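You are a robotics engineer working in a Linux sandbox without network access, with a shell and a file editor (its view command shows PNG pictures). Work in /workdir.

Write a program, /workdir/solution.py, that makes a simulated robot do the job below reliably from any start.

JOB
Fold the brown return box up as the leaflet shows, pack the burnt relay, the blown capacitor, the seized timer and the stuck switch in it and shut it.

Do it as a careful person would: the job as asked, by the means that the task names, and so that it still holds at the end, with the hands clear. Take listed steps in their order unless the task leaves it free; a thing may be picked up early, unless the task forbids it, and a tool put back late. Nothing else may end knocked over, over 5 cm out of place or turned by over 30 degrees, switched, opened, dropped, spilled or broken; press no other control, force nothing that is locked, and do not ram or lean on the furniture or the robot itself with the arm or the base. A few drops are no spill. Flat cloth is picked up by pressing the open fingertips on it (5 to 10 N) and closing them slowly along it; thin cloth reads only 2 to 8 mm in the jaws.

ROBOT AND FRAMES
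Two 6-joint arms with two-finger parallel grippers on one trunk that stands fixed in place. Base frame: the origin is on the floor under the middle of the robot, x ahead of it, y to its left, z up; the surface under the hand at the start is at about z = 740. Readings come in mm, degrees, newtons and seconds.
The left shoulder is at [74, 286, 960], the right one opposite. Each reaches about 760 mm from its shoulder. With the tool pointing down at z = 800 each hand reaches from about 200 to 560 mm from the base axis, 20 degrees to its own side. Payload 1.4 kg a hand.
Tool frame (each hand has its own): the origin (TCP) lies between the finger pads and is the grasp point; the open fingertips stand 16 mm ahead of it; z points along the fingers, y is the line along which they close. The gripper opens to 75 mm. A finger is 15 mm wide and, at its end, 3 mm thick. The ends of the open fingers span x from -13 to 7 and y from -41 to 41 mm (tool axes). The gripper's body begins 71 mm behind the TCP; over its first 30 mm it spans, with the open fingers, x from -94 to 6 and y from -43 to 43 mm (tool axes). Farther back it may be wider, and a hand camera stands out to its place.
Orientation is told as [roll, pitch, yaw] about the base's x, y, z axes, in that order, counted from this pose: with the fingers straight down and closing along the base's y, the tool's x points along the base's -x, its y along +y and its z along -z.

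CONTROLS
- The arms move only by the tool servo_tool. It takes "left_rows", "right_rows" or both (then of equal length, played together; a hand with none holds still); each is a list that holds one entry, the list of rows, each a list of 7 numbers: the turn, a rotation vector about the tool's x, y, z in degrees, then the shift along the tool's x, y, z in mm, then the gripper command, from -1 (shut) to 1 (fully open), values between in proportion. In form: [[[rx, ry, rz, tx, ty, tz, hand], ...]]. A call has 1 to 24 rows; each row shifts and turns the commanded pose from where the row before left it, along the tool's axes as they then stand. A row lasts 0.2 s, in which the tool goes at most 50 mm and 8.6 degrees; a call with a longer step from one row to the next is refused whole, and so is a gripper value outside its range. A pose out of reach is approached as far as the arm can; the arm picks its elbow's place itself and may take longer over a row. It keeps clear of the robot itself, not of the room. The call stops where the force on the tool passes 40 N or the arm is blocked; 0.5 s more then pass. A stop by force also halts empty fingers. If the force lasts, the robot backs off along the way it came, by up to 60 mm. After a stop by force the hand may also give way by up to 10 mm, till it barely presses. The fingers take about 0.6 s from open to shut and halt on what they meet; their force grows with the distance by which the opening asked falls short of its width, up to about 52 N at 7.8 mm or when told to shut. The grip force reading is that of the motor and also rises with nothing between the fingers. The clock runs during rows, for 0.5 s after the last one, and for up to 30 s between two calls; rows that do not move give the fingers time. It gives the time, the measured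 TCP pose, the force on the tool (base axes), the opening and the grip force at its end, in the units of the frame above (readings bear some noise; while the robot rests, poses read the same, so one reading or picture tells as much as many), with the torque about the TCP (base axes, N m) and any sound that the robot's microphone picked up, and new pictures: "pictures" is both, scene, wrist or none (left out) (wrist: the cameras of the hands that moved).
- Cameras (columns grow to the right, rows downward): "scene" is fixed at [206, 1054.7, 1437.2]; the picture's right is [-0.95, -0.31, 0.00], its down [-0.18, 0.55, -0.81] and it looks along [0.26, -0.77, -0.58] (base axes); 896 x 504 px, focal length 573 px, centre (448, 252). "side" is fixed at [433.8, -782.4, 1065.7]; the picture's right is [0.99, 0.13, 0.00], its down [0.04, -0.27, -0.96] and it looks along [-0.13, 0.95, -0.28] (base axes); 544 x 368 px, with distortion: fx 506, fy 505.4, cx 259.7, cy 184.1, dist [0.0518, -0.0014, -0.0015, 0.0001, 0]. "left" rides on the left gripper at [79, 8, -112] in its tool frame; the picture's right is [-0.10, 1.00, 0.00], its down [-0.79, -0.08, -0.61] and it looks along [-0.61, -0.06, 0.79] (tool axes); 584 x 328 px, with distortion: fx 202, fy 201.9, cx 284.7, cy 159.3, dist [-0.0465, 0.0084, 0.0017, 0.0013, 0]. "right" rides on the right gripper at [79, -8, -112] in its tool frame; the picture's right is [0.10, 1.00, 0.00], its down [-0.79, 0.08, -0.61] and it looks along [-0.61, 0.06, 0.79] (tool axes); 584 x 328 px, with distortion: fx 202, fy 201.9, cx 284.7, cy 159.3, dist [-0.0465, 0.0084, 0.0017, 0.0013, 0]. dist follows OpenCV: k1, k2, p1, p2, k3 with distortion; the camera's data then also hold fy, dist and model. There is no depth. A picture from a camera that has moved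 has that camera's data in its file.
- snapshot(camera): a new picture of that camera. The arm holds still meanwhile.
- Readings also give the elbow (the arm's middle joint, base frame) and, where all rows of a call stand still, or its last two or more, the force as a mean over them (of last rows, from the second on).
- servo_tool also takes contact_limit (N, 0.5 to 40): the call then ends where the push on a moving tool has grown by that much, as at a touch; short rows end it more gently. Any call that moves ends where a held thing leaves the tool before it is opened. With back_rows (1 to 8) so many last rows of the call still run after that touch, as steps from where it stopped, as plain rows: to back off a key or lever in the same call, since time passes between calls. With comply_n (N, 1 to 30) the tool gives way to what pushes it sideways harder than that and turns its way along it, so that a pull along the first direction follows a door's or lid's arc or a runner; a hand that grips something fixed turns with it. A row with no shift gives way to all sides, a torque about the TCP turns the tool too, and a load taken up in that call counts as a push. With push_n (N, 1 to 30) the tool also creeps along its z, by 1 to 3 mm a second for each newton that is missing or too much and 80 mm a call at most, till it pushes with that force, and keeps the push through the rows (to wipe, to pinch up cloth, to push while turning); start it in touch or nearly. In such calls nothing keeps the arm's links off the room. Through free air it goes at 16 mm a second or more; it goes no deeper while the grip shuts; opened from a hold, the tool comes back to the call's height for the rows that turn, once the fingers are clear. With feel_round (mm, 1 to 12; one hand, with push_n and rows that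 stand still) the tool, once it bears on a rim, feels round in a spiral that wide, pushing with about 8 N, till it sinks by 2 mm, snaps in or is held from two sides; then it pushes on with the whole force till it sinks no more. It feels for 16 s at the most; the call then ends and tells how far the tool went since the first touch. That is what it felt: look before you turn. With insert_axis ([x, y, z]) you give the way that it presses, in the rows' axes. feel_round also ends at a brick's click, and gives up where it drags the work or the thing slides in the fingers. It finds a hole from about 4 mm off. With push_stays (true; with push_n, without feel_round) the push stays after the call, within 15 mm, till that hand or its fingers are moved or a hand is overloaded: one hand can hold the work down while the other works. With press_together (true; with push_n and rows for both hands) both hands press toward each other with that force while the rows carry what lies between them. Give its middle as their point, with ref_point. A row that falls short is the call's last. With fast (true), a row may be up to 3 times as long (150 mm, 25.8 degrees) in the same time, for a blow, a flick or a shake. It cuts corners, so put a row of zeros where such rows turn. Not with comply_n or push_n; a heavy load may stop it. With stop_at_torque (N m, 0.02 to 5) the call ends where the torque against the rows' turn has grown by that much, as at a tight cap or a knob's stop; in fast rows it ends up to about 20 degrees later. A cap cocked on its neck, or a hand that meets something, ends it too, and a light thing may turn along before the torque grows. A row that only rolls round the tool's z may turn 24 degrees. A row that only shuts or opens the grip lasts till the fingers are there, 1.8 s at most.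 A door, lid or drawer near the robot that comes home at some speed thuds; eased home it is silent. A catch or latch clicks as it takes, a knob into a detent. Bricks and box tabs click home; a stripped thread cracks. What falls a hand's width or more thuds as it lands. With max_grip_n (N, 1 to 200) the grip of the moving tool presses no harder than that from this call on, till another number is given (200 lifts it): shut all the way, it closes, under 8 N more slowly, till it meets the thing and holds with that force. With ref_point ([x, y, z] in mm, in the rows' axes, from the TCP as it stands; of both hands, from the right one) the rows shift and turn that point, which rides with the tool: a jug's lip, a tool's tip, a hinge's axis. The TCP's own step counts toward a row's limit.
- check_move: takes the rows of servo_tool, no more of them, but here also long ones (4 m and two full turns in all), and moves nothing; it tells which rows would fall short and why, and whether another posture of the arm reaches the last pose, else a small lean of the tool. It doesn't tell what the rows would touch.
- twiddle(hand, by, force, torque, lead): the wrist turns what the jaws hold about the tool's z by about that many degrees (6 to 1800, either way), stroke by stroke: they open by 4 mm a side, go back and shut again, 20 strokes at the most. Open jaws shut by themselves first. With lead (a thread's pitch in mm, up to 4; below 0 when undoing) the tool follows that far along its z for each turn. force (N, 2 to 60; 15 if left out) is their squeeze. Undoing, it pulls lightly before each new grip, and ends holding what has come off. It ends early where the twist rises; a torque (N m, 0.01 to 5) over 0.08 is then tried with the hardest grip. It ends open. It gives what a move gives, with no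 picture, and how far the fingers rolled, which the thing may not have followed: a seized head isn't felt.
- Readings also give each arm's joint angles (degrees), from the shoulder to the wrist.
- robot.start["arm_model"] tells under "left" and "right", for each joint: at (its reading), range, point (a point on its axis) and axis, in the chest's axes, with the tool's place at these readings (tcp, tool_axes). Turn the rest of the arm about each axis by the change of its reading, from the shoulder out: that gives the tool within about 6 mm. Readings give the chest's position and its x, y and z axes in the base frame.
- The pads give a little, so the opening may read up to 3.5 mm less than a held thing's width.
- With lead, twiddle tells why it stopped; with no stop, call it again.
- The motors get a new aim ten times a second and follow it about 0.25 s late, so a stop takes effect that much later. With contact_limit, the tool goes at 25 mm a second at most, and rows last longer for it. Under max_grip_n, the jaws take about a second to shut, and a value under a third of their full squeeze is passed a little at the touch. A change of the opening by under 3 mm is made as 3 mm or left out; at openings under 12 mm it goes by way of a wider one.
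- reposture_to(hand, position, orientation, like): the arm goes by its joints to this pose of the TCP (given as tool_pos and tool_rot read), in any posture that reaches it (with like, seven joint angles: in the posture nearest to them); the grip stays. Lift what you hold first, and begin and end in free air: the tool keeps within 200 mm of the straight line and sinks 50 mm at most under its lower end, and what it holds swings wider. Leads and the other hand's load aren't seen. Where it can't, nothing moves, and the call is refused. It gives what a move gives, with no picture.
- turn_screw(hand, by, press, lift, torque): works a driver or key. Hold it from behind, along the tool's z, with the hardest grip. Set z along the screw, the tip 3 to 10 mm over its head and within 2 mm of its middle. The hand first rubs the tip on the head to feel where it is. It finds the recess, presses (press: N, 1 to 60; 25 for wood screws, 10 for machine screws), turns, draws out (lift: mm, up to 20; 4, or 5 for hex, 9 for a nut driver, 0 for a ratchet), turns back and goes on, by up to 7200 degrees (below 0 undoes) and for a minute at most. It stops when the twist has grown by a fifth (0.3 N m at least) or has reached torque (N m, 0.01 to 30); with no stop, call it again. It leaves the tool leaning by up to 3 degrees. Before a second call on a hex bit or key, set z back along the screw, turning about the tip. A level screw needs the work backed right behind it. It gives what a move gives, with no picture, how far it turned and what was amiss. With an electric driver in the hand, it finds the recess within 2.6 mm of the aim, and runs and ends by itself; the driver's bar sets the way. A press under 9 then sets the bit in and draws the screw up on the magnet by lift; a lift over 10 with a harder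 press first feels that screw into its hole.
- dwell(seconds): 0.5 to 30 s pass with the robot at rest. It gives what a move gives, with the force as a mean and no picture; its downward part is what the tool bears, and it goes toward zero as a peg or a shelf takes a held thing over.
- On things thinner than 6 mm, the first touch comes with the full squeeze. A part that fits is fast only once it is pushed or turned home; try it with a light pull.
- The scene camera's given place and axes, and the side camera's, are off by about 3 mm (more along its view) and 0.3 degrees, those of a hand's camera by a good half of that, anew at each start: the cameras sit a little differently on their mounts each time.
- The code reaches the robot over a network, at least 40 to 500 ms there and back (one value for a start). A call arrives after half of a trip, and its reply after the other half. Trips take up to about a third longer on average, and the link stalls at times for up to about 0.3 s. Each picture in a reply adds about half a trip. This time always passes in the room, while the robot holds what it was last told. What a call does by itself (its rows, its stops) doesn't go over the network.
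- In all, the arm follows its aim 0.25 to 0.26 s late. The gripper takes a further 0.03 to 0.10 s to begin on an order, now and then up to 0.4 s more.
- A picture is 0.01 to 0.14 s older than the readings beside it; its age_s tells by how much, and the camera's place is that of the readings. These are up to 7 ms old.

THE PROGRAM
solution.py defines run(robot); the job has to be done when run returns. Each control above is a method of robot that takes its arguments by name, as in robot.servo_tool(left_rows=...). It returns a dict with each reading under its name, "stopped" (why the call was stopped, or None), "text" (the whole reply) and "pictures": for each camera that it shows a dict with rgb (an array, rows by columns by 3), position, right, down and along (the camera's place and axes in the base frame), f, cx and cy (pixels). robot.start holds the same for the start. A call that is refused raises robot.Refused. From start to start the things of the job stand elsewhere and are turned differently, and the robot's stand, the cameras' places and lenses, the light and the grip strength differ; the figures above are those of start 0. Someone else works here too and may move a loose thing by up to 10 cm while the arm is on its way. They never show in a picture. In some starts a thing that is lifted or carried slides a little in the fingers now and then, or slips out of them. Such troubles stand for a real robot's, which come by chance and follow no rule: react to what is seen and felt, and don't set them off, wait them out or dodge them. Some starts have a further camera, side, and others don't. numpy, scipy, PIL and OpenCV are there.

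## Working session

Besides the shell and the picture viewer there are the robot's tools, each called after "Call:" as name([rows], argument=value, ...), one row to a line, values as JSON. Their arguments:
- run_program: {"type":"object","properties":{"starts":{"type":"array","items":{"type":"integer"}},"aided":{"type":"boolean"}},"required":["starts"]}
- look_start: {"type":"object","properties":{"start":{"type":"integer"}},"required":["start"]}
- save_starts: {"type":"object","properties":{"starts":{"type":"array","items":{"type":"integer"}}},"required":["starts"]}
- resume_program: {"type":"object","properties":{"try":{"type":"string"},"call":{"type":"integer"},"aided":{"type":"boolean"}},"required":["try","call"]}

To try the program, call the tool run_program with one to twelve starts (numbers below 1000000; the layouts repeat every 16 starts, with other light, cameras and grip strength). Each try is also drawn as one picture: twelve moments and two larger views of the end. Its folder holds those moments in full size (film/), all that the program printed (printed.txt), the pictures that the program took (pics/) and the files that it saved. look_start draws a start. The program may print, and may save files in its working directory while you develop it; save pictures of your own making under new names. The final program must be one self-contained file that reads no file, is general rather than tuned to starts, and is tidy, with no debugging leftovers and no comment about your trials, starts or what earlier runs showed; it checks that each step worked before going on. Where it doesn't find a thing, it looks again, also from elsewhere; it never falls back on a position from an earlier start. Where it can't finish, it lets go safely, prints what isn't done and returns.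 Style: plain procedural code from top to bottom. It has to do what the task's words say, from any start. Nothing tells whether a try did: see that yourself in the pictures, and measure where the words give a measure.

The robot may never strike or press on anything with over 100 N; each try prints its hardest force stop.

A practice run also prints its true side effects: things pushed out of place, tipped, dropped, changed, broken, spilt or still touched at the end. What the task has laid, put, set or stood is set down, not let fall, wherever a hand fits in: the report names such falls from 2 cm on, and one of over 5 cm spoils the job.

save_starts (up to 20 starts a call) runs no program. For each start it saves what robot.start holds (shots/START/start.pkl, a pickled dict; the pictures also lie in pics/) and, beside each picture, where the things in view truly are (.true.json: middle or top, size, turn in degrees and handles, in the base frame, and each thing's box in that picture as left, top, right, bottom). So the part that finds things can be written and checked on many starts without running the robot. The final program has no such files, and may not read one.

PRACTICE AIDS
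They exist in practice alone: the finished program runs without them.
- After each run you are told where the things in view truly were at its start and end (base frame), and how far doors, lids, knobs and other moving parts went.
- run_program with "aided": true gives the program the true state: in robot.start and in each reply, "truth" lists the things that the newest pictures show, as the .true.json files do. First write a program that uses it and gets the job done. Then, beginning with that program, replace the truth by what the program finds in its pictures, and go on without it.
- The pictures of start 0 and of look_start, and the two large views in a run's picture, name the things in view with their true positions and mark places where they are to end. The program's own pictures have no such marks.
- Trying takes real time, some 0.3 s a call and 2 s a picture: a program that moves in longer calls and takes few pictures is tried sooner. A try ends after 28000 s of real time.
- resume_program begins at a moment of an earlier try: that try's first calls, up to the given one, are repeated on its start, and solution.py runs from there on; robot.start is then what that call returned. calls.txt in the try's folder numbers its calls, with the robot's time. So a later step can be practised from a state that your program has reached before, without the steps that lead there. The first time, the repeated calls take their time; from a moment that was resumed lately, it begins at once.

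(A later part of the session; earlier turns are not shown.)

```bash
cd /workdir; cat p/d_parts.py
```

```text
# ---------------------------------------------------------------- moving the parts

GRASP = np.array([0.0, 0.0, 6.0])       # the point of the tool that goes to a part's middle
PARKING = [np.array([x, y, TABLE]) for x in (618, 548) for y in (-335, -262)]
HANDOVER = [np.array([x, y, TABLE]) for x in (450, 380, 310, 510) for y in (-100, -170, -30)]
FLAT_STATION = (405, -20, 0)        # x, y and heading for the sides and ears
MAIN_STATION = (380, -170, 90)      # for the front wall, the flap, packing and shutting
WING_STATION = (310, -30, 0)


def apart(place, others):
    return min([np.linalg.norm((place - other)[:2]) for other in others] + [999])


def off_blank(place, pose):
    """How far a place is from the flat blank when that lies at x, y and heading."""
    x, y, a = np.moveaxis(np.asarray(pose, float), -1, 0)
    u = np.abs((place[0] - x) * sin(a) - (place[1] - y) * cos(a))
    v = (place[0] - x) * cos(a) + (place[1] - y) * sin(a)
    return np.min([np.hypot(np.maximum(u - half, 0), np.maximum(np.maximum(low - v, v - high), 0))
                   for half, low, high in ((141, -137, 134), (129, 134, 268), (88, -186, 324))], 0)


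def box_pose():
    return np.array([*S.origin[:2], S.heading])


def survey():
    """Rough places of the parts, seen from the next pair of lookouts."""
    S.surveys += 1
    go_both(*(lookout(hand, (S.surveys - 1) % 3) for hand in HANDS), clear=200)
    views = [upright_view(take_view(hand)) for hand in HANDS] + [take_view('scene')]
    rest('left')
    return spot_parts(views, -365 if S.surveys < 3 else -480)


def inspect(place):
    """The parts round a place as a hand's camera shows them from close by, the nearest first."""
    hand = 'right' if np.linalg.norm(place - shoulder('right')) < 665 else 'left'
    out = (place - shoulder(hand)) * [1, 1, 0]
    spot = shoulder(hand) + unit(out) * np.clip(np.linalg.norm(out), 250, 560) + 95 * UP
    spot[0] = max(spot[0], 250)
    R = upright(heading(out), 5, out)
    if hand == 'left' or tip('left')[1] < 300:
        rest(OTHER[hand])
    go(hand, spot, swing_to_reach(hand, R[:, 1], [(spot, R)]) @ R, 75)
    return parts_near(take_view(hand), place)


def jaw_gap(part, crosswise):
    return min(PARTS[part.name][0 if crosswise else 1] + 28, 75)


def choose_grip(part, goals, others):
    """A hand, tool axes and opening to take a part with, and the first goal that it can be set down at."""
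    picks = []
    for hand, quarter, pitch in product(HANDS, (0, 180, 90, 270), range(-25, 46, 5)):
        yaw, gap = part.yaw + quarter, jaw_gap(part, quarter % 180)
        R = upright(yaw, pitch, way(yaw))
        corners = np.vstack([BULK - GRASP, [(0, side * (gap / 2 + 6), 10) for side in (-1, 1)]]) @ R.T
        room = min(apart(part.place + corner, others) for corner in corners if corner[2] < 22)
        if all(reaches(hand, part.place + z * UP, R, GRASP) for z in (12, 62)):
            picks.append((abs(pitch - 15) + 25 * (quarter % 180 > 0) + 6 * max(38 - room, 0), hand, R, gap, pitch))
    for place, yaw, steepest in goals:
        for _, hand, R, gap, pitch in sorted(picks, key=lambda pick: pick[0]):
            Q = upright(yaw, pitch, way(yaw))
            if pitch <= steepest and all(reaches(hand, place + z * UP, Q, GRASP) for z in (12, 62)):
                return hand, R, gap, place, Q
    raise Trouble('the %s is out of reach' % part.name)


def take_part(part, goals, others):
    """Picks a part up. Gives the hand and where to put it, or None if it is no longer or not yet held."""
    relays = [(place, heading(place - shoulder(hand)), 45) for hand in HANDS[::-1] for place in HANDOVER
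              if apart(place, others + [part.place]) > 75 and S.room_at(place)]
    hand, R, gap, goal, Q = choose_grip(part, goals + relays, others)
    if hand == 'left':
        rest('right')
    go(hand, part.place + 55 * UP, R, 75, GRASP, 70)
    seen = parts_near(take_view(hand), part.place, 70)
    if not seen or apart(part.place, [seen[0].place]) > 28 or abs(wrap(seen[0].yaw - part.yaw, 180)) > 20:
        return None
    R = turn(UP, wrap(seen[0].yaw - part.yaw, 180)) @ R
    part.place = seen[0].place
    ahead = lag(hand, GRASP) * [1, 1, 0]
    move(hand, [to(part.place + ahead + 50 * UP, R, gap), to(part.place + ahead + 7 * UP)], GRASP, step=15)
    settle(hand, part.place + 10 * UP, GRASP)
    S.level = tip(hand, GRASP)[2] - TABLE
    if grip(hand, 15) > 18 and S.level < 24:
        move(hand, [to(part.place + 55 * UP)], GRASP, step=20)
        if opening(hand) > 18:
            S.carrying = hand
            return hand, goal, Q
    release(hand, 75, 45 * UP)
    return None


def put_down(hand, place, R, clear):
    """Sets the held part down and lets it go. Tells whether it was still held."""
    go(hand, place + (S.level + 25) * UP, R, None, GRASP, clear)
    held = opening(hand) > 18
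    if held:
        move(hand, [to(place + lag(hand, GRASP) * [1, 1, 0] + (S.level - 5) * UP)], GRASP, step=10)
        settle(hand, place + (S.level - 2) * UP, GRASP)
    S.carrying = None
    release(hand, min(opening(hand) + 16, 75), 60 * UP)
    return held


def park_parts():
    """Moves the parts out of the way, as far as there is room for them."""
    S.room_at = lambda place: off_blank(place, box_pose()) > 40
    for _ in range(30):
        if len(S.parked) == len(PARTS):
            return
        S.spots = [spot for spot in S.spots if apart(spot, S.parked) > 40]
        if not S.spots:
            S.spots = survey()
            continue
        S.spots.sort(key=lambda spot: (off_blank(spot, FLAT_STATION), spot[0]))
        seen = [part for part in inspect(S.spots.pop(0)) if apart(part.place, S.parked) > 35]
        if not seen:
            continue
        part = seen[0]
        S.spots = [other.place for other in seen[1:]] + [
            spot for spot in S.spots if apart(spot, [other.place for other in seen]) > 45]
        others = S.spots + S.parked
        free = [place for place in PARKING if apart(place, others) > 58 and S.room_at(place)]
        if not free:
            S.spots.append(part.place)
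            return
        taken = take_part(part, [(free[0], 0, 45)], others)
        if taken and put_down(*taken, 62):
            (S.parked if taken[1] is free[0] else S.spots).append(taken[1])
        else:
            S.spots.append(part.place)
    raise Trouble('only %d of the parts were found' % len(S.parked))


# ---------------------------------------------------------------- pushing the flat blank into place

MIDDLE, SPREAD = 65, 150        # v of the blank's centre of friction, and the radius at which that friction acts
OUTLINE = np.array([(side * u, v) for side in (-1, 1) for u, v in (
    (88, -186), (135, -132), (141, 0), (137, 128), (129, 190), (129, 260), (70, 324))], float)


def list_pushes():
    """For each push: where it meets the edge, the way in, the motion that it gives (u, v, turn) and its length."""
    edges = [((side * u, v), (-side * du, dv)) for side in (-1, 1) for u, vs, du, dv in (
        (140, (-105, -55, 0, 40, 65, 100), 1, 0), (128, (200, 240), 1, 0), (112, [-137], 0, 1),
        (65, [-184], 0, 1), (0, [-184], 0, 1), (108, [268], 0.35, -0.94), (45, [324], 0, -1)) for v in vs]
    pushes = []
    for (point, inward), slant, length in product(edges, (-22, 0, 22), (20, 45, 80, 130)):
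        lever, (du, dv, _) = np.subtract(point, (0, MIDDLE)), way(heading(inward) + slant)
        spin = (lever[0] * dv - lever[1] * du) / SPREAD ** 2
        scale = length / np.hypot(du - spin * lever[1], dv + spin * lever[0])
        pushes.append((*point, *inward, du * scale, dv * scale, np.degrees(spin * scale), length))
    return np.array(pushes)


def placed(poses, points):
    """x and y of points (u, v) of the box when it lies at poses (x, y, heading)."""
    a, u, v = poses[..., 2], points[..., 0], points[..., 1]
    return poses[..., :2] + np.stack([u * sin(a) + v * cos(a), v * sin(a) - u * cos(a)], -1)


def pushed(poses, pushes, share=1.0):
    """The poses of the blank after a share of each push."""
    du, dv, spin = np.moveaxis(share * pushes[..., 4:7], -1, 0)
    middle = placed(poses, np.array([0, MIDDLE]))
    a = poses[..., 2] + spin / 2
    middle = middle + np.sinc(spin / 360)[..., None] * np.stack([du * sin(a) + dv * cos(a),
                                                                  dv * sin(a) - du * cos(a)], -1)
    turned = np.concatenate([middle, (a + spin / 2)[..., None]], -1)
    return np.concatenate([placed(turned, np.array([0, -MIDDLE])), turned[..., 2:]], -1)


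def misplaced(poses, station):
    """How far poses are from a station; up to 1 will do."""
    off = poses - np.array(station)
    return np.sqrt((off[..., 0] / 20) ** 2 + (off[..., 1] / 25) ** 2 + (wrap(off[..., 2]) / 8) ** 2)


def pushing_hand(start, end):
    """For the ways of a fingertip: whether the left hand is the one to go them, and whether it can."""
    far = [np.maximum(*(np.linalg.norm(p - shoulder(hand)[:2], axis=-1) for p in (start, end))) for hand in HANDS]
    near = [np.minimum(*(np.linalg.norm(p - shoulder(hand)[:2], axis=-1) for p in (start, end))) for hand in HANDS]
    cost = [np.where((n > 190) & (f < 570), np.abs(f - 350), 999) for n, f in zip(near, far)]
    return cost[0] < cost[1], np.minimum(*cost) < 999


def plan_push(pushes):
    """The first of a few pushes that take the blank to its station, clear of the leaflet, the parts and the edge."""
    poses, firsts, costs = box_pose()[None], np.array([-1]), np.zeros(1)
    corners = placed(poses[0], OUTLINE)
    best = (np.inf, None)
    for _ in range(6):
        i, k = np.indices((len(poses), len(pushes))).reshape(2, -1)
        ends = pushed(poses[i], pushes[k])
        start = placed(poses[i], pushes[k, :2] - 30 * pushes[k, 2:4])
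        end = placed(ends, pushes[k, :2])
        good = pushing_hand(start, end)[1] & on_free_ground(start + 35) & on_free_ground(end + 35)
        good &= np.minimum(start[:, 0], end[:, 0]) > max(S.near_edge, 255)
        for place in S.parked + S.spots:
            good &= np.minimum(*(np.linalg.norm(p - place[:2], axis=1) for p in (start, end))) > 55
        i, k, ends = i[good], k[good], ends[good]
        cost = costs[i] + 1 + pushes[k, 7] / 250
        order = np.argsort(cost + 0.4 * misplaced(ends, FLAT_STATION))[:6000]
        i, k, ends, cost = i[order], k[order], ends[order], cost[order]
        good = np.ones(len(i), bool)
        for between in (pushed(poses[i], pushes[k], 0.5), ends):
            points = placed(between[:, None], OUTLINE)
            good &= on_free_ground(points).all(1) & (points[..., 0].max(1) < max(790, corners[:, 0].max()))
            good &= points[..., 0].min(1) > min(150, corners[:, 0].min() - 10)
            for place in S.parked + S.spots:
                good &= off_blank(place, between) > min(42, off_blank(place, box_pose()) - 3)
        _, kept = np.unique(np.round(ends[good] / [20, 20, 8]), axis=0, return_index=True)
        kept = np.flatnonzero(good)[np.sort(kept)[:120]]
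        if not len(kept):
            break
        poses, firsts, costs = ends[kept], np.where(firsts[i[kept]] < 0, k[kept], firsts[i[kept]]), cost[kept]
        totals = costs + 2 * np.maximum(misplaced(poses, FLAT_STATION) - 0.5, 0)
        best = min(best, (totals.min(), firsts[totals.argmin()]))
        if best[0] < costs.min() + 1:
            break
    if best[1] is None:
        raise Trouble('the blank cannot be pushed into place')
    return pushes[best[1]]


def push_blank():
    """Pushes the flat blank to its station with a fingertip that slides on the table."""
    pushes = list_pushes()
    for _ in range(16):
        pose = box_pose()
        if misplaced(pose, FLAT_STATION) < 1:
            return
        push = plan_push(pushes)
        points = [placed(pose, push[:2] - 30 * push[2:4])]
        points += [placed(pushed(pose, push, share), push[:2] + 4 * push[2:4]) for share in (0, 0.25, 0.5, 0.75, 1)]
        hand = 'left' if pushing_hand(points[0], points[-1])[0] else 'right'
        points = [np.array([*point, TABLE]) for point in points]
        outs = [point - shoulder(hand) for point in points]
        axes = [upright(heading(out), np.interp(np.linalg.norm(out), [400, 570], [6, 30]), out) for out in outs]
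        axes = [swing_to_reach(hand, R[:, 1], [(p, R), (p + 60 * UP, R)]) @ R for p, R in zip(points, axes)]
        rest(OTHER[hand])
        go(hand, points[0] + 25 * UP, axes[0], 0, clear=60)
        move(hand, [to(points[0] - 14 * UP)], step=12)
        depth = (tip(hand)[2] - TABLE - 7) * UP
        move(hand, [to(point + depth, R) for point, R in zip(points, axes)], step=14)
        back = unit(points[-2] - points[-1])
        move(hand, [to(tip(hand) + 12 * back + 10 * UP), to(tip(hand) + 20 * back + 90 * UP)])
        S.fit[[0, 1, FOLDS]] = pushed(pose, push)
        if not locate(take_view('scene'), 25, 110):
            find_again()
    raise Trouble('the blank would not go into place')


def clear_table():
    """Finds the blank and the parts, parks the parts and pushes the blank to where both hands reach it."""
    views = {camera: make_view(camera, S.robot.start['pictures'][camera]) for camera in ('scene', *HANDS)}
    if not locate(views['scene'], 180, 230):
        find_again()
    corners = placed(box_pose(), OUTLINE)
    S.bounds = np.vstack([corners + 12, (480, 9999), (9999, 215)])
    S.near_edge = corners[:, 0].min() + 15
    S.spots = spot_parts([views['scene']] + [upright_view(views[hand]) for hand in HANDS], -365)
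    rest('left')
    park_parts()
    if not locate(take_view('scene')):
        find_again()
    push_blank()
    park_parts()
    if len(S.parked) < len(PARTS):
        raise Trouble('there is no room to put the parts aside')
```

```bash
cd /workdir; cat src/fold.py
```

```text
def other(h): return 'left' if h=='right' else 'right'
class Hinge:
    """crease through the point c; 'out' points along the flat panel, 'up' is where it folds to"""
    def __init__(s,c,out,up=UP): s.c,s.out,s.up=np.asarray(c,float),unit(out),unit(up)
    def rad(s,a): return s.out*cs(a)[0]+s.up*cs(a)[1]
    def tan(s,a): return s.rad(a+90)
    def at(s,a,r): return s.c+r*s.rad(a)
    def polar(s,p): d=p-s.c; return np.degrees(np.arctan2(d@s.up,d@s.out)),np.hypot(d@s.up,d@s.out)
def across(h,p,d,lean=0,toward=None):
    """fingers down and closing along d"""
    az=np.degrees(np.arctan2(p[1]+(300 if h=='right' else -300),p[0]-60))
    y=(np.degrees(np.arctan2(d[1],d[0]))-90-az+90)%180-90+az
    return ori(y,lean,-d if toward is None else toward)
def hold(h,p,toward,F=24,lean=28,side=(0,0,0)):
    R=pitched(h,across(h,p,toward,lean,toward),toward,[p+80*UP,p+30*np.asarray(toward)-30*UP])
    return (p+25*UP,R,-1),[(p,),push(h,p,R,-F*UP+np.asarray(side,float))]
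def lift(h,K,L,N=11,T=3.8,top=50,lean=7,name=''):
    R=across(h,K.at(0,L),K.out,lean); ref=gap(h,np.sign(R[:,1]@K.out),75); p=K.at(0,L+10)
    go(**{h:(p+20*UP,R,1),h[0]+'ref':ref},clear=800)
    mv(h,[(p,),push(h,p,R,-3*UP,ref)],ref,step=8); z0=tip(h,ref)[2]; dz=(z0-K.c[2])*UP
    mv(h,[push(h,K.at(0,L+2)+dz,R,-3*K.out-2*UP,ref),push(h,K.at(0,L+2)+dz,R,-N*K.out-2*UP,ref)],ref,step=8,pictures='wrist'); sh('engaged z0=%.1f'%z0,h,ref)
    r=(tip(h,ref)-K.c)@K.out
    path=[push(h,K.at(a,r)+dz,R,-N*np.interp(a,[0,30,50],[1,1,0.7])*K.rad(a)+T*np.interp(a,[0,8,50],[0.3,1,1.4])*K.tan(a),ref) for a in (0,4,8,14,20,30,40,50) if a<=top]
    mv(h,path,ref,step=8,pictures='wrist'); sh('lifted',h,ref); a,r=K.polar(tip(h,ref)-dz); print('   polar',a,r)
    mv(h,[push(h,K.at(b,L+1)+dz,R,-3*K.rad(b),ref) for b in (a,a*0.6)]+[(K.at(a*0.6,L+20)+dz,R),(K.at(a*0.6,L+20)+30*UP,R,-1)],ref,step=12,pictures='wrist'); sh('rest',h,ref)
    return r>L-5 and a>20
def overfold(h,K,L,M=0.3,a0=15,lean=30):
    R=across(h,K.at(0,L),K.out,lean); dn=K.rad(180+90-lean+14)
    def pt(a): return K.at(a,L+3)+12*dn if a<90-lean+14 else K.at(a+5,L-11)
    def F(a): return M*1000/(L-4)*np.interp(a,[10,90,180],[0.5,0.9,1.3])*K.tan(a)-np.interp(a,[0,30,70],[5,5,0])*K.rad(a)
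    p=pt(a0); p[2]=max(p[2],743)
    go(**{h:(p+15*K.out+20*UP,R,-1)},clear=790); mv(h,[(p+15*K.out,),(p,)],step=6)
    mv(h,[push(h,pt(a),R,F(a)) for a in range(a0+5,91,10)],step=8,pictures='wrist'); sh('fold90',h); print('   polar',K.polar(tip(h)))
    mv(h,[push(h,pt(a),R,F(a)) for a in range(100,141,10)],step=8,pictures='wrist'); sh('fold140',h); print('   polar',K.polar(tip(h)))
    mv(h,[push(h,pt(a),R,F(a)) for a in range(150,171,10)],step=8,pictures='wrist'); sh('fold170',h); print('   polar',K.polar(tip(h)))
    mv(h,[push(h,pt(170),R,-20*UP)],step=6,pictures='both'); sh('press',h)
    mv(h,[(K.at(a,L-8),R) for a in (160,140,120,100,80)]+[(K.at(70,L+30),)],step=10,pictures='wrist'); sh('free',h)
def ear(h,s,f,end=185):
    K=Hinge(B(s*91.5,f*78.3,27),f*S.V,-s*S.U); R=ori(S.yaw,10 if f<0 else 5,S.V)
    go(**{h:(K.at(-70,42),R,-1)},clear=815)
    def w(a): return push(h,K.at(min(a,170)-12,42),R,np.interp(a,[-40,0,90,170,200],[0,1.2,2,3,6])*K.tan(min(a,170)))
    mv(h,[w(a) for a in range(-50,91,20)],step=10,pictures='wrist'); sh('ear90',h); print('   polar',K.polar(tip(h)))
    mv(h,[w(a) for a in (110,130,150,170,end)],step=10,pictures='wrist'); sh('ear170',h); print('   polar',K.polar(tip(h)))
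    mv(h,[(K.at(a,42),R) for a in (140,120,100,80,60)]+[(K.at(60,42)+50*UP,)],step=12,pictures='wrist'); sh('free',h)
def carry(h,local,R,o,yaw,via=None):
    """grip a wall at the box point 'local' and slide the box to o, yaw"""
    p=B(*local); go(**{h:(p+35*UP,R,jaw(40))},clear=830); mv(h,[(p,)],step=12); settle(h,p,n=1)
    mv(h,[(ctip(h),None,-1,1)],max_grip_n=20); print('grip',S.r[h+'_opening'],S.r[h+'_finger_force'])
    d=p-S.o; path=[]
    for k in np.linspace(0,1,9)[1:]:
        Q=rot(UP,(yaw-S.yaw)*max(0,(k-0.25)/0.75)); path.append((S.o+(o-S.o)*min(1,k*2)+Q@d+UP,Q@R))
    mv(h,path,step=12,turn=4); settle(h,path[-1][0],n=1)
    mv(h,[(ctip(h),None,jaw(30),1),(ctip(h)+50*UP,)],pictures='scene')
def ear(h,s,f,a0=-25,end=165,r=38):
    K=Hinge(B(s*91.5,f*78.3,30),f*S.V,-s*S.U)
    mid=across(h,K.at(80,r),K.tan(80)); ax=np.cross(K.out,K.up)
    def R(a): return rot(ax,a-80)@mid
    b=a0
    while solve(h,K.at(a0,r),R(b))[1]>0.5 and b<40: b+=5
    print('start',b,'end',solve(h,K.at(end,r),R(end))[1])
    b+=3
    go(**{h:(K.at(a0,r)+35*UP,R(b),jaw(45))},clear=815); mv(h,[(K.at(a0,r),)],step=12)
    mv(h,[(K.at(b,r),None,-1,3)],max_grip_n=25,pictures='wrist'); sh('grip',h)
    def w(a): return push(h,K.at(a,r),R(a),1.0*K.tan(a))
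    mv(h,[w(a) for a in range(b+10,91,15)],step=10,turn=7,pictures='wrist'); sh('ear90',h); print('   polar',K.polar(tip(h)))
    mv(h,[w(a) for a in (105,120,135,150,end)],step=10,turn=7,pictures='wrist'); sh('ear170',h); print('   polar',K.polar(tip(h)))
    mv(h,[(K.at(a,r),R(a)) for a in (140,120,100,85)]+[(K.at(85,r),None,jaw(25),1),(K.at(85,r)+45*UP,)],step=12,turn=8,pictures='wrist'); sh('free',h)
def roll(h,u=0):
    K=Hinge(B(u,-81.7,1.5),-S.V); T=Hinge(B(u,-80,52),-S.V)
    R=across(h,K.c,K.out,30); dn=K.rad(180+74)
    def pt(a): return K.at(a,106)+12*dn if a<45 else K.at(a,np.interp(a,[45,70],[94,86]))
    mv(h,[push(h,pt(a),R,np.interp(a,[10,90],[1.6,3.3])*K.tan(a)-np.interp(a,[0,30,60],[2,2,0])*K.rad(a)) for a in range(20,91,10)],step=10,pictures='wrist'); sh('up',h)
    def w(a,F): return push(h,T.at(a,38),across(h,K.c,K.out,np.interp(a,[100,170],[30,0])),F*T.tan(a))
    mv(h,[w(105,5),w(120,6),w(135,7)],step=8,pictures='wrist'); sh('135',h)
    mv(h,[w(150,7),w(165,7),w(178,7)],step=8,pictures='both'); sh('180',h)
    R=across(h,K.c,K.out); 
    def c(v,z,op,F): return push(h,B(u,-81.7+v,z),R,F,g=jaw(op))
    mv(h,[c(19,55,46,-7*UP)+(4,)],pictures='wrist'); sh('open',h)
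    mv(h,[c(17,40,42,-7*UP)],step=4,pictures='wrist'); sh('down',h)
    mv(h,[c(14,30,32,-6*UP)],step=3,pictures='wrist',max_grip_n=200); sh('down',h)
    mv(h,[c(9,22,22,-5*UP)],step=3,pictures='wrist'); sh('down',h)
    mv(h,[c(5,18,12,-4*UP)],step=3,pictures='wrist'); sh('down',h); print(S.r[h+'_finger_force'])
    mv(h,[c(3,18,5,-4*UP)+(4,)],pictures='wrist'); sh('pinch',h); print(S.r[h+'_finger_force'])
    mv(h,[c(3,20,30,0*UP)+(4,)],pictures='wrist'); sh('let go',h)
    mv(h,[c(3,20,70,0*UP)+(4,),c(3,90,70,0*UP)],pictures='both'); sh('let go',h)
def roll(h,u=0):
    K=Hinge(B(u,-81.7,1.5),-S.V)
    R=across(h,K.c,K.out,50); dn=K.rad(180+54)
    def pt(a): return K.at(a,106)+12*dn if a<45 else K.at(a,np.interp(a,[45,70],[94,86]))
    mv(h,[push(h,pt(a),R,1.8*K.tan(a)-np.interp(a,[0,30,60],[2,2,0])*K.rad(a)) for a in range(20,71,10)],step=10,pictures='wrist'); sh('up',h)
    def c(v,z,op,tilt,fv,fz):
        """outer fingertip at v, z from the crease"""
        Q=across(h,K.c,K.out,tilt); p=B(u,-81.7+v,z)+op/2*(S.V*cs(tilt)[0]+UP*cs(tilt)[1])
        return push(h,p,Q,fv*S.V+fz*UP,g=jaw(op))
    mv(h,[c(-60,40,56,50,1.5,0)+(4,),c(-36,44,56,50,2,0)],step=8,pictures='wrist'); sh('open',h)
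    mv(h,[c(-18,42,56,50,3,-1),c(-3,36,56,50,4,-2)],step=8,pictures='wrist'); sh('backed',h)
    mv(h,[c(-3,36,50,25,4,-4)],step=8,pictures='wrist'); sh('turn',h)
    mv(h,[c(-3,35,44,0,3,-5)],step=8,pictures='wrist'); sh('level',h)
    mv(h,[c(-3,28,44,0,1,-12)],step=4,pictures='wrist',max_grip_n=200); sh('down',h)
    mv(h,[c(-3,20,39,0,0,-15)],step=4,pictures='wrist'); sh('down',h); print(S.r[h+'_finger_force'])
    mv(h,[c(-3,14,31,0,0,-15)],step=4,pictures='wrist'); sh('down',h); print(S.r[h+'_finger_force'])
    mv(h,[c(-3,12,26,0,0,-8)+(3,)],pictures='wrist'); sh('down',h); print(S.r[h+'_finger_force'])
    for op in (22,18,14,9,3):
        mv(h,[c(-3,12,op,0,0,0)+(3,)],pictures='wrist'); sh('pinch',h); print(S.r[h+'_finger_force'])
    mv(h,[c(-12,20,30,0,0,0)+(4,)],pictures='wrist'); sh('let go',h)
    mv(h,[c(-30,20,66,0,0,0)+(4,),c(-30,90,66,0,0,0)],pictures='both'); sh('let go',h)
def lift(h,K,L,N=12,T=3.8,top=40,lean=7):
    R=across(h,K.at(0,L),K.out,lean); ref=gap(h,np.sign(R[:,1]@K.out),75); p=K.at(0,L+12)
    go(**{h:(p+20*UP,R,1),h[0]+'ref':ref},clear=790)
    mv(h,[(p,),push(h,p,R,-3*UP,ref)],ref,step=8); z0=tip(h,ref)[2]; dz=(z0-K.c[2])*UP
    mv(h,[push(h,K.at(0,L+2)+dz,R,-3*K.out-2*UP,ref),push(h,K.at(0,L+2)+dz,R,-N*K.out-2*UP,ref)],ref,step=8); sh('engaged z0=%.1f'%z0,h,ref)
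    r=(tip(h,ref)-K.c)@K.out
    path=[push(h,K.at(a,r)+dz,R,-N*K.rad(a)+T*np.interp(a,[0,8,50],[0.5,1,1.4])*K.tan(a),ref)+(1,) for a in (0,10,20,30,40) if a<=top]
    mv(h,path,ref,pictures='wrist'); sh('lifted',h,ref); a,r1=K.polar(tip(h,ref)-dz); print('   polar',a,r1,r)
    mv(h,[push(h,K.at(b,L+1)+dz,R,-3*K.rad(b),ref) for b in (min(a,45),min(a,45)*0.6)]+[(K.at(min(a,45)*0.6,L+20)+dz,R),(K.at(min(a,45)*0.6,L+20)+30*UP,R)],ref,step=12,pictures='wrist'); sh('rest',h,ref)
    return r1>r-6 and a>25 and a<60
def overfold(h,K,L,peak=150,M=0.3,a0=15,lean=30):
    R=pitched(h,across(h,K.at(0,L),K.out,lean),K.out,[K.at(0,L)+60*UP,K.at(150,L+20)]); dn=K.rad(180+90-lean+14)
    def pt(a): return K.at(a,L+3)+12*dn if a<90-lean+14 else K.at(a+5,L-11)
    def F(a): return M*1000/(L-4)*np.interp(a,[10,90,180],[0.5,0.9,1.3])*K.tan(a)-np.interp(a,[0,30,70],[5,5,0])*K.rad(a)
    p=pt(a0); p[2]=max(p[2],743)
    go(**{h:(p+15*K.out+20*UP,R,-1)},clear=790); mv(h,[(p+15*K.out,),(p,)],step=6)
    mv(h,[push(h,pt(a),R,F(a)) for a in [*range(a0+5,peak-4,10),peak]],step=8,pictures='wrist'); sh('peak',h); print('   polar',K.polar(tip(h)))
    mv(h,[(K.at(a,L-8),R) for a in range(peak-10,int(peak*0.45),-20)]+[(K.at(peak*0.45,L+30),)],step=10,pictures='wrist'); sh('free',h)
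def lift(h,K,L,N=15,lean=7,n=1):
    R=across(h,K.at(0,L),K.out,lean); ref=gap(h,np.sign(R[:,1]@K.out),75); p=K.at(0,L+12)
    R=pitched(h,R,K.out,[p+50*UP,p-50*K.out],ref)
    go(**{h:(p+20*UP,R,1),h[0]+'ref':ref},clear=790)
    mv(h,[(p,),push(h,p,R,-3*UP,ref)],ref,step=8); z0=tip(h,ref)[2]; dz=(z0-K.c[2])*UP
    mv(h,[push(h,K.at(0,L+2)+dz,R,-3*K.out-2*UP,ref),push(h,K.at(0,L+2)+dz,R,-N*K.out-2*UP,ref)],ref,step=8); sh('engaged z0=%.1f'%z0,h,ref)
    r=(tip(h,ref)-K.c)@K.out
    path=[push(h,K.at(a,r)+dz,R,-k*N*K.out+z*UP,ref)+(n,) for a,k,z in ((5,1,2),(15,1,2),(25,0.9,1),(35,0.7,0),(45,0.5,0))]
    mv(h,path,ref,pictures='wrist'); sh('lifted',h,ref); a,r1=K.polar(tip(h,ref)-dz); print('   polar',a,r1,r)
    b=min(a,60)
    mv(h,[push(h,K.at(c,L+1)+dz,R,-3*K.rad(c),ref) for c in (b,b*0.6)]+[(K.at(b*0.6,L+20)+dz,R),(K.at(b*0.6,L+20)+30*UP,R)],ref,step=12,pictures='wrist'); sh('rest',h,ref)
    return r1>r-6 and a>25
def lift(h,K,L,N=12,lean=5,down=16):
    R=across(h,K.at(0,L),K.out,lean); ref=gap(h,np.sign(R[:,1]@K.out),75); p=K.at(0,L+12)
    go(**{h:(p+20*UP,R,1),h[0]+'ref':ref},clear=790)
    mv(h,[(p,),push(h,p,R,-3*UP,ref)],ref,step=8); z0=tip(h,ref)[2]; dz=(z0-K.c[2])*UP; e=K.at(0,L+2)+dz
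    mv(h,[push(h,e,R,-3*K.out-2*UP,ref),push(h,e,R,-N*K.out-2*UP,ref),push(h,e,R,-N*K.out-down*UP,ref),push(h,e,R,-N*K.out-3*UP,ref)],ref,step=10); sh('engaged z0=%.1f'%z0,h,ref)
    r=(tip(h,ref)-K.c)@K.out
    path=[push(h,K.at(a,r)+dz,R,-k*N*K.out+z*UP,ref)+(1,) for a,k,z in ((8,1,3),(20,1,2),(30,0.8,1),(40,0.6,0))]
    mv(h,path,ref,pictures='wrist'); sh('lifted',h,ref); a,r1=K.polar(tip(h,ref)-dz); print('   polar',a,r1,r)
    b=min(a,60)
    mv(h,[push(h,K.at(c,L+1)+dz,R,-3*K.rad(c),ref) for c in (b,b*0.6)]+[(K.at(b*0.6,L+20)+dz,R),(K.at(b*0.6,L+20)+30*UP,R)],ref,step=12,pictures='wrist'); sh('rest',h,ref)
    return r1>r-6 and 22<a<90
def unhold(o,w): mv(o,[(w[0]-15*UP,w[1]),(w[0]+60*UP,w[1])])
def tilt(h,K,L,N=6,lean=16,top=38,op=70,pics=None):
    R=across(h,K.at(0,L),K.out,lean); ref=gap(h,np.sign(R[:,1]@K.out),op); p=K.at(0,L+12)
    go(**{h:(p+20*UP,R,jaw(op)),h[0]+'ref':ref},clear=790)
    mv(h,[(p,),push(h,p,R,-3*UP,ref)],ref,step=8); z0=tip(h,ref)[2]; dz=(z0-K.c[2])*UP; e=K.at(0,L)+dz
    mv(h,[push(h,e,R,-3*K.out-4*UP,ref),push(h,e,R,-N*K.out-4*UP,ref)],ref,step=10); sh('engaged z0=%.1f'%z0,h,ref)
    r=(tip(h,ref)-K.c)@K.out
    def w(a): return push(h,K.at(a,r)+dz,R,-N*K.rad(a)+1.0*K.tan(a),ref)
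    for A in ((0,3,6,10),(15,20,25),(30,34,top)):
        mv(h,[w(a) for a in A],ref,step=12,pictures=pics); sh('lifted',h,ref); a,r1=K.polar(tip(h,ref)-dz); print('   polar %.1f %.1f %.1f'%(a,r1,r))
        if r1<r-15: break
    b=A[-1]
    mv(h,[push(h,K.at(c,r)+dz,R,-0.6*N*K.rad(c),ref) for c in np.linspace(b,3,6)]+[(K.at(2,L+20)+dz,R),(K.at(2,L+20)+30*UP,R)],ref,step=15,pictures=pics); sh('rest',h,ref)
    return r1>r-15
def kink(h,s,peak=35):
    """grip a side wall and rock the tray about the back crease, the lid resting on the table"""
    p=B(s*91.5,20,28); c=B(0,81.5,0); R=rot(S.U,peak/2)@across(h,p,S.U)
    go(**{h:(p-40*R[:,2],R,jaw(40))},clear=830); mv(h,[(p,)],step=12); settle(h,p,n=1)
    mv(h,[(ctip(h),None,-1,1)],max_grip_n=45); print('grip',S.r[h+'_opening'],S.r[h+'_finger_force'])
    e=ctip(h)-p
    def w(a): Q=rot(S.U,-a); return (c+Q@(p-c)+e,Q@R)
    mv(h,[w(a) for a in np.linspace(0,peak,5)[1:]],step=12,turn=5,pictures='both'); sh('kinked',h)
    mv(h,[w(a) for a in np.linspace(peak,0,5)[1:]],step=12,turn=5)
    mv(h,[(ctip(h),None,jaw(30),1),(ctip(h)-50*R[:,2],)],pictures='scene'); sh('rest',h)
def flapfold(h,K,L,holdat,peak=175,M=0.3,name=''):
    o=other(h)
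    def RR(lean): return across(h,K.at(0,L),K.out,lean)
    P=pitched(h,RR(30),K.out,[K.at(0,L+30)+30*UP,K.at(170,L+20)])@RR(30).T
    R=P@RR(50)
    w,path=hold(o,holdat,K.out,side=3*K.out); w=(w[0]+30*UP,)+w[1:]
    go(**{h:(K.at(0,L+25)+20*UP,R,-1),o:w},clear=830)
    mv(h,[(K.at(0,L+25)+3*UP,),(K.at(0,L-11)+3*UP,)],step=8,pictures='wrist'); sh('under',h)
    mv(o,path,step=10,pictures='both'); sh('held',o)
    def lean(a): return np.interp(a,[20,70],[50,30])
    def pt(a):
        l=lean(a); return K.at(a,L+3)+12*K.rad(284-l) if a<104-l else K.at(a+5*(a<165),L-11)
    def F(a): return M*1000/(L-4)*np.interp(a,[10,90,180],[0.5,0.9,1.3])*K.tan(a)-np.interp(a,[0,30,70],[4,4,0])*K.rad(a)
    mv(h,[push(h,pt(a),P@RR(lean(a)),F(a)) for a in range(20,91,10)],step=8,pictures='wrist'); sh('90',h); print('   polar',K.polar(tip(h)))
    R=P@RR(30)
    mv(h,[push(h,pt(a),R,F(a)) for a in [*range(100,peak-4,10),peak]],step=8,pictures='wrist'); sh('peak',h); print('   polar',K.polar(tip(h)))
    if peak>165: mv(h,[push(h,pt(170),R,-20*UP)],step=6,pictures='both'); sh('press',h)
    mv(h,[(K.at(a,L-8),R) for a in range(peak-10,int(peak*0.45),-20)]+[(K.at(peak*0.45,L+30),),(K.at(peak*0.45,L+30)+50*UP,)],step=10,pictures='wrist'); sh('free',h)
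    unhold(o,w)
def force(h): return np.array(S.r[h+'_force'],float)
def track(h,path,ref=TIP,Fmax=18,pictures=None,log=None):
    """follow (point, orientation) pairs, each command keeping the lead that the load needs"""
    for k,(p,R) in enumerate(path):
        lead=ctip(h,ref)-tip(h,ref); D=S.cmd[h][1]@pose(S.r,h)[1].T
        if np.linalg.norm(force(h))>Fmax: lead*=0.8
        mv(h,[(p+lead,D@R)],ref,step=20,turn=8,pictures=pictures if k==len(path)-1 else None)
        if log: print('     ',log(tip(h,ref)),force(h),ang())
def flapfold(h,K,L,holdat,peak=175,a0=0):
    o=other(h); r=L-13
    def RR(lean): return across(h,K.at(0,L),K.out,lean)
    P=pitched(h,RR(30),K.out,[K.at(0,L+30)+30*UP,K.at(170,L+20)])@RR(30).T
    def lean(a): return np.interp(a,[20,70],[50,30])
    def pt(a):
        l=lean(a); return K.at(a,L+3)+13*K.rad(284-l) if a<104-l else K.at(a,r)-3*K.tan(a)
    w,path=hold(o,holdat,K.out,side=3*K.out); w=(w[0]+30*UP,)+w[1:]
    if a0:
        go(**{h:(pt(a0)+15*K.out+30*UP,P@RR(lean(a0)),-1),o:w},clear=830); mv(h,[(pt(a0)+15*K.out,)],step=10)
    else:
        go(**{h:(K.at(0,L+25)+20*UP,P@RR(50),-1),o:w},clear=830)
        mv(h,[(K.at(0,L+25)+3*UP,),(K.at(0,L-11)+3*UP,)],step=8,pictures='wrist'); sh('under',h)
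    mv(o,path,step=10); sh('held',o)
    def path(A): return [(pt(a),P@RR(lean(a))) for a in A]
    log=lambda p:np.array(K.polar(p))
    track(h,path(range(max(a0,20),101,13)),pictures='wrist',log=log)
    track(h,path([*range(110,peak-6,13),peak]),pictures='wrist',log=log); R=P@RR(30)
    if peak>165: mv(h,[push(h,K.at(170,r),R,-22*UP)],step=6,pictures='wrist'); sh('press',h)
    mv(h,[(K.at(a,L-10),R) for a in range(peak-10,int(peak*0.45),-20)]+[(K.at(peak*0.45,L+30),),(K.at(peak*0.45,L+30)+50*UP,)],step=10,pictures='wrist'); sh('free',h)
    unhold(o,w)
def flapfold(h,K,L,holdat,peak=170,a0=0,r=26):
    o=other(h)
    def RR(lean): return across(h,K.at(0,L),K.out,lean)
    P=pitched(h,RR(30),K.out,[K.at(0,L+30)+30*UP,K.at(170,L+20)])@RR(30).T
    def lean(a): return np.interp(a,[20,70],[50,30])
    def pt(a):
        l=lean(a); return K.at(a,L+3)+(L+3-r)*K.rad(284-l) if a<104-l else K.at(a,r)-3*K.tan(a)
    w,path=hold(o,holdat,K.out,side=3*K.out); w=(w[0]+30*UP,)+w[1:]; R=P@RR(50)
    go(**{h:(K.at(0,L+25)+20*UP,R,-1),o:w},clear=830)
    mv(h,[push(h,K.at(0,L+20),R,-3*UP)],step=8); sh('down',h)
    mv(h,[push(h,K.at(0,r-4),R,-3*UP-2*K.out)],step=8,pictures='wrist'); sh('under',h)
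    mv(o,path,step=10); sh('held',o)
    def path(A): return [(pt(a),P@RR(lean(a))) for a in A]
    log=lambda p:np.array(K.polar(p))
    track(h,path(range(45,101,15)),pictures='wrist'); sh('90',h)
    track(h,path([*range(110,peak-6,15),peak]),pictures='wrist'); R=P@RR(30); sh('peak',h)
    if peak>165: mv(h,[push(h,K.at(170,r),R,-22*UP)],step=6,pictures='wrist'); sh('press',h)
    mv(h,[(K.at(a,L-10),R) for a in range(peak-10,int(peak*0.45),-20)]+[(K.at(peak*0.45,L+30),),(K.at(peak*0.45,L+30)+50*UP,)],step=10,pictures='wrist'); sh('free',h)
    unhold(o,w)
def lidpt(u,a,r,off=0):
    """point of the lid, r from its crease, with back wall and lid turned by a in all"""
    b=min(a,90); c=B(u,81.5,1.5)+49*(S.V*cs(b)[0]+UP*cs(b)[1])
    return c+r*(S.V*cs(a)[0]+UP*cs(a)[1])+off*(S.V*cs(a-90)[0]+UP*cs(a-90)[1])
def shut():
    h='right'; g=B(-91.5,-40,33); Rg=rot(S.U,35)@across('left',g,S.U)
    R=pitched(h,across(h,B(87,220),S.U,50),S.U,[B(120,220,40)]); R1=across(h,B(87,80),S.U,50); R2=across(h,B(87,0),S.U,20)
    go(left=(g-40*Rg[:,2],Rg,jaw(40)),right=(B(115,220,25),R,-1),clear=840); mv('left',[(g,)],step=12); settle('left',g,n=1)
    mv('left',[(ctip('left'),None,-1,1)],max_grip_n=30); print('grip',S.r['left_opening'])
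    mv(h,[push(h,B(110,220,1),R,-3*UP),push(h,B(62,220,1),R,-3*UP-2*S.U)],step=8,pictures='both'); sh('under',h)
    mv(h,[(lidpt(55,a,90+a/3,10),R if a<40 else R1) for a in range(15,91,15)],step=15,pictures='both'); sh('90',h)
    mv(h,[(lidpt(50,a,120,6),R1) for a in (105,120,135)],step=15,pictures='both'); sh('135',h)
    mv('left',[(ctip('left'),None,jaw(25),1),(ctip('left')-70*Rg[:,2],),(ctip('left')-70*Rg[:,2]-80*S.U,)],step=15); sh('left off',h)
    for a,u in ((150,35),(160,20),(170,5),(180,0)):
        mv(h,[(lidpt(u,a,125,2),R2)],step=8,pictures='both'); sh(str(a),h)
    for F in (8,18):
        mv(h,[push(h,lidpt(0,180,135,2),R2,-F*UP)],step=6,pictures='both'); sh('press',h)
    for z in (2,12,30,80): mv(h,[(lidpt(0,180,135,z),R2)],step=6,pictures='scene'); sh('off',h)
def kink(h,s,peak=35,lean0=None):
    p=B(s*91.5,20,28); c=B(0,81.5,0); R=rot(S.U,lean0 or peak/2)@across(h,p,S.U)
    go(**{h:(p-40*R[:,2],R,jaw(40))},clear=830); mv(h,[(p,)],step=12); settle(h,p,n=1)
    mv(h,[(ctip(h),None,-1,1)],max_grip_n=45); print('grip',S.r[h+'_opening'],S.r[h+'_finger_force'])
    e=ctip(h)-p
    def w(a): Q=rot(S.U,-a); return (c+Q@(p-c)+e,Q@R)
    mv(h,[w(a) for a in np.linspace(0,peak,5)[1:]],step=20,turn=8,pictures='wrist'); sh('kinked',h)
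    mv(h,[w(a) for a in np.linspace(peak,0,5)[1:]],step=20,turn=8)
    mv(h,[(ctip(h),None,jaw(30),1),(ctip(h)-50*R[:,2],)],pictures='scene'); sh('rest',h)
def flapfold(h,find,L,holdat,peak=170,r=26):
    o=other(h); K=find()
    def RR(lean): return across(h,K.at(0,L),K.out,lean)
    P=pitched(h,RR(30),K.out,[K.at(0,L+30)+30*UP,K.at(170,L+20)])@RR(30).T
    def lean(a): return np.interp(a,[20,70],[50,30])
    def pt(a):
        l=lean(a); return K.at(a,L+1)+(L+1-r)*np.interp(a,[15,45],[0.7,1])*K.rad(284-l) if a<104-l else K.at(a,r)-3*K.tan(a)
    w,hp=hold(o,holdat,K.out,F=14,lean=26); w=(w[0]+20*UP,)+w[1:]; R=P@RR(50)
    go(**{h:(K.at(0,L+25)+20*UP,R,-1),o:w},clear=830)
    track(h,[(K.at(0,L+10)+3*UP,R),(K.at(0,L-10)+2*UP,R)]); sh('under',h)
    track(o,[(holdat+z*UP,w[1]) for z in (20,6,-2)])
    mv(o,hp[1:],step=12,pictures="wrist"); sh("held",o); K=find()
    def path(A): return [(pt(a),P@RR(lean(a))) for a in A]
    T=4
    for k in range(18):
        a,d=K.polar(tip(h))
        if a>peak-12 or d>L+3: break
        a1=min(a+(22 if a>20 else 16),peak-5); d1=d+np.clip(r-d,-3,3); N=np.interp(a,[0,30,50,80],[1.5,1.5,4,1])*(d>r)
        mv(h,[push(h,K.at(a1,d1),P@RR(np.interp(a1,[30,70],[50,30])),T*K.tan(a1)-N*K.rad(a1))],step=20,turn=8)
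        a,d=K.polar(tip(h)); T=np.clip(-force(h)@K.tan(a),0,9); print('   a=%.0f d=%.1f T=%.1f N=%.1f'%(a,d,T,force(h)@K.rad(a)),ang()[-22:])
    R=P@RR(30)
    mv(h,[push(h,K.at(168,min(d,r+4)),R,-11*UP)],step=14,turn=8,pictures='wrist'); sh('peak',h)
    mv(h,[(K.at(a,L-10),R) for a in (160,140,120,100,80)]+[(K.at(76,L+30),),(K.at(76,L+30)+40*UP,)],step=20)
    mv(o,[(holdat-6*UP,w[1]),(holdat+90*UP,w[1])],step=25)
def shut():
    h='right'; g=B(-91.5,-40,33); Rg=rot(S.U,35)@across('left',g,S.U)
    R=pitched(h,across(h,B(87,220),S.U,50),S.U,[B(125,220,40),lidpt(55,45,110),lidpt(55,90,130)]); R2=across(h,B(87,0),S.U,20)
    go(left=(g-40*Rg[:,2],Rg,jaw(40)),right=(B(115,220,25),R,-1),clear=860); mv('left',[(g,)],step=12); settle('left',g,n=1)
    mv('left',[(ctip('left'),None,-1,1)],max_grip_n=30); print('grip',S.r['left_opening'])
    c=ctip('left'); mv('left',[(c+45*UP,)],step=15)
    track(h,[(B(90,220,8),R),(B(58,220,6),R)],pictures='scene'); sh('under',h); mv('left',[(c,)],step=15)
    mv(h,[(lidpt(55,a,90+a/3,14),R) for a in range(30,91,15)],step=15,pictures='both'); sh('90',h)
    mv(h,[(lidpt(50,a,120,6),R) for a in (105,120,135)],step=15,pictures='both'); sh('135',h)
    mv('left',[(ctip('left'),None,jaw(25),1),(ctip('left')-70*Rg[:,2],),(ctip('left')-70*Rg[:,2]-80*S.U,)],step=15); sh('left off',h)
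    for a,u in ((150,35),(160,20),(170,5),(180,0)):
        track(h,[(lidpt(u,a,125,2),R2)],pictures='scene'); sh(str(a),h)
    for F in (8,18):
        mv(h,[push(h,lidpt(0,180,135,2),R2,-F*UP)],step=10,pictures='scene'); sh('press',h)
    for z in (2,12,30,80): mv(h,[(lidpt(0,180,135,z),R2)],step=10,pictures='scene'); sh('off',h)
def pin(h,at,toward,F=14,lean=26,above=25):
    w,hp=hold(h,at,toward,F=F,lean=lean); go(**{h:(at+above*UP,w[1],-1)},clear=830)
    track(h,[(at+8*UP,w[1]),(at-2*UP,w[1])]); mv(h,hp[1:],step=12); return w
def unpin(h,at,w,up=70): mv(h,[(at-5*UP,w[1]),(at+up*UP,w[1])],step=25)
def pinchear(h,s):
    R=across(h,B(s*70,60),S.U); c=lambda u,v,z=25:B(s*u,v,z)
    go(**{h:(c(81,104,60),R,jaw(50))},clear=830); mv(h,[(c(81,104),),(c(81,56),)],step=12,pictures='wrist'); sh('pushed',h)
    mv(h,[(c(89,46),None,-1,5),(c(89,46),None,-1,3)],max_grip_n=30,pictures='wrist'); sh('pinched',h)
    mv(h,[(c(81,54),None,jaw(50),3),(c(81,98),),(c(81,98,70),)],step=15,pictures='wrist'); sh('free',h)
def kink(h,s,peak=55,lean0=30,F=9):
    p=B(s*91.5,35,28); c=B(0,81.5,0); R=rot(S.U,lean0)@across(h,p,S.U)
    go(**{h:(p-40*R[:,2],R,jaw(40))},clear=830); mv(h,[(p,)],step=15); settle(h,p,n=1)
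    mv(h,[(ctip(h),None,-1,1)],max_grip_n=50); print('grip',S.r[h+'_opening'],S.r[h+'_finger_force'])
    def w(a,F): Q=rot(S.U,-a); return push(h,c+Q@(p-c),Q@R,-F*UP)
    mv(h,[w(a,F*min(1,a/14)) for a in np.linspace(0,peak,5)[1:]],step=20,turn=8,pictures='scene'); sh('kinked',h)
    mv(h,[w(a,0) for a in np.linspace(peak,0,4)[1:]],step=20,turn=8)
    mv(h,[(ctip(h),None,jaw(30),1),(ctip(h)-50*R[:,2],)],pictures='scene'); sh('rest',h)
def lp(b,l,r,off=3):
    c=B(0,81.5,1.5)+49*(S.V*cs(b)[0]+UP*cs(b)[1]); a=b+l
    return c+r*(S.V*cs(a)[0]+UP*cs(a)[1])+off*(S.V*cs(a-90)[0]+UP*cs(a-90)[1])
def now(n): return S.T[n]['now'] if n in S.T else 20
def shut():
    h='left'; at=B(0,-35,3); w=pin('right',at,S.V,lean=30); frame()
    b,l=now('back wall'),now('lid'); R=across(h,B(0,200),S.V,50)
    e=lp(b,l,153,0); go(left=(e+30*S.V+5*UP,R,-1),clear=860); mv(h,[(e+15*S.V-22*UP,),(e-22*S.V-28*UP,)],step=15,pictures='scene'); sh('under',h)
    mv(h,[(lp(b+(90-b)*k,l,120,12-9*k),) for k in (0.2,0.4,0.6,0.8,1)],step=20,pictures='scene'); sh('up',h)
    mv(h,[(lp(90,l,120,25),),(lp(90,0,25,25),),(lp(90,0,20,3),),(lp(90,0,20,-18),)],step=20,pictures='scene'); sh('wall',h)
    mv(h,[(lp(90,0,60,70),)],step=20); unpin('right',at,w,90); snap(); sh('rest',h); frame()
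    R1=across('right',B(0,-90),S.U,35,S.V); print(R1)
    go(right=(B(0,-100,32),R1,1),clear=830); track('right',[(B(0,-92,32),R1)])
    b,l=now('back wall'),now('lid')
    mv(h,[(lp(b,l,55,15),)]+[(lp(b+(90-b)*k,l,55,0)-12*k*S.V,) for k in (0.3,0.6,1)],step=12,pictures='scene'); sh('90',h); sh('stop','right')
    for l in (25,45,60,72,82,90):
        mv(h,[push(h,lp(90,l,55,2),R,-3.5*S.V-2.5*cs(l)[1]*UP)],step=10,pictures='scene'); sh(str(l),h)
    mv(h,[push(h,lp(90,90,55,2),R,-5*S.V-12*UP)],step=10,pictures='scene'); sh('press',h)
    R1=across('right',B(0,-90),S.V,25,S.V); at=B(0,-55,53)
    mv(h,[push(h,lp(90,90,55,2),R,-3.5*S.V-10*UP)],step=10); mv('right',[(B(0,-120,40),),(B(0,-120,90),)]); w=pin('right',at,S.V,F=20,lean=20); snap(); sh('press2','right')
    mv(h,[(lp(90,90,55,0),R),(lp(90,90,40,70),R)],step=15,pictures='scene'); sh('left off',h)
    for z in (0,12,60): mv('right',[(at+z*UP,w[1])],step=12,pictures='scene'); sh('off','right')
```

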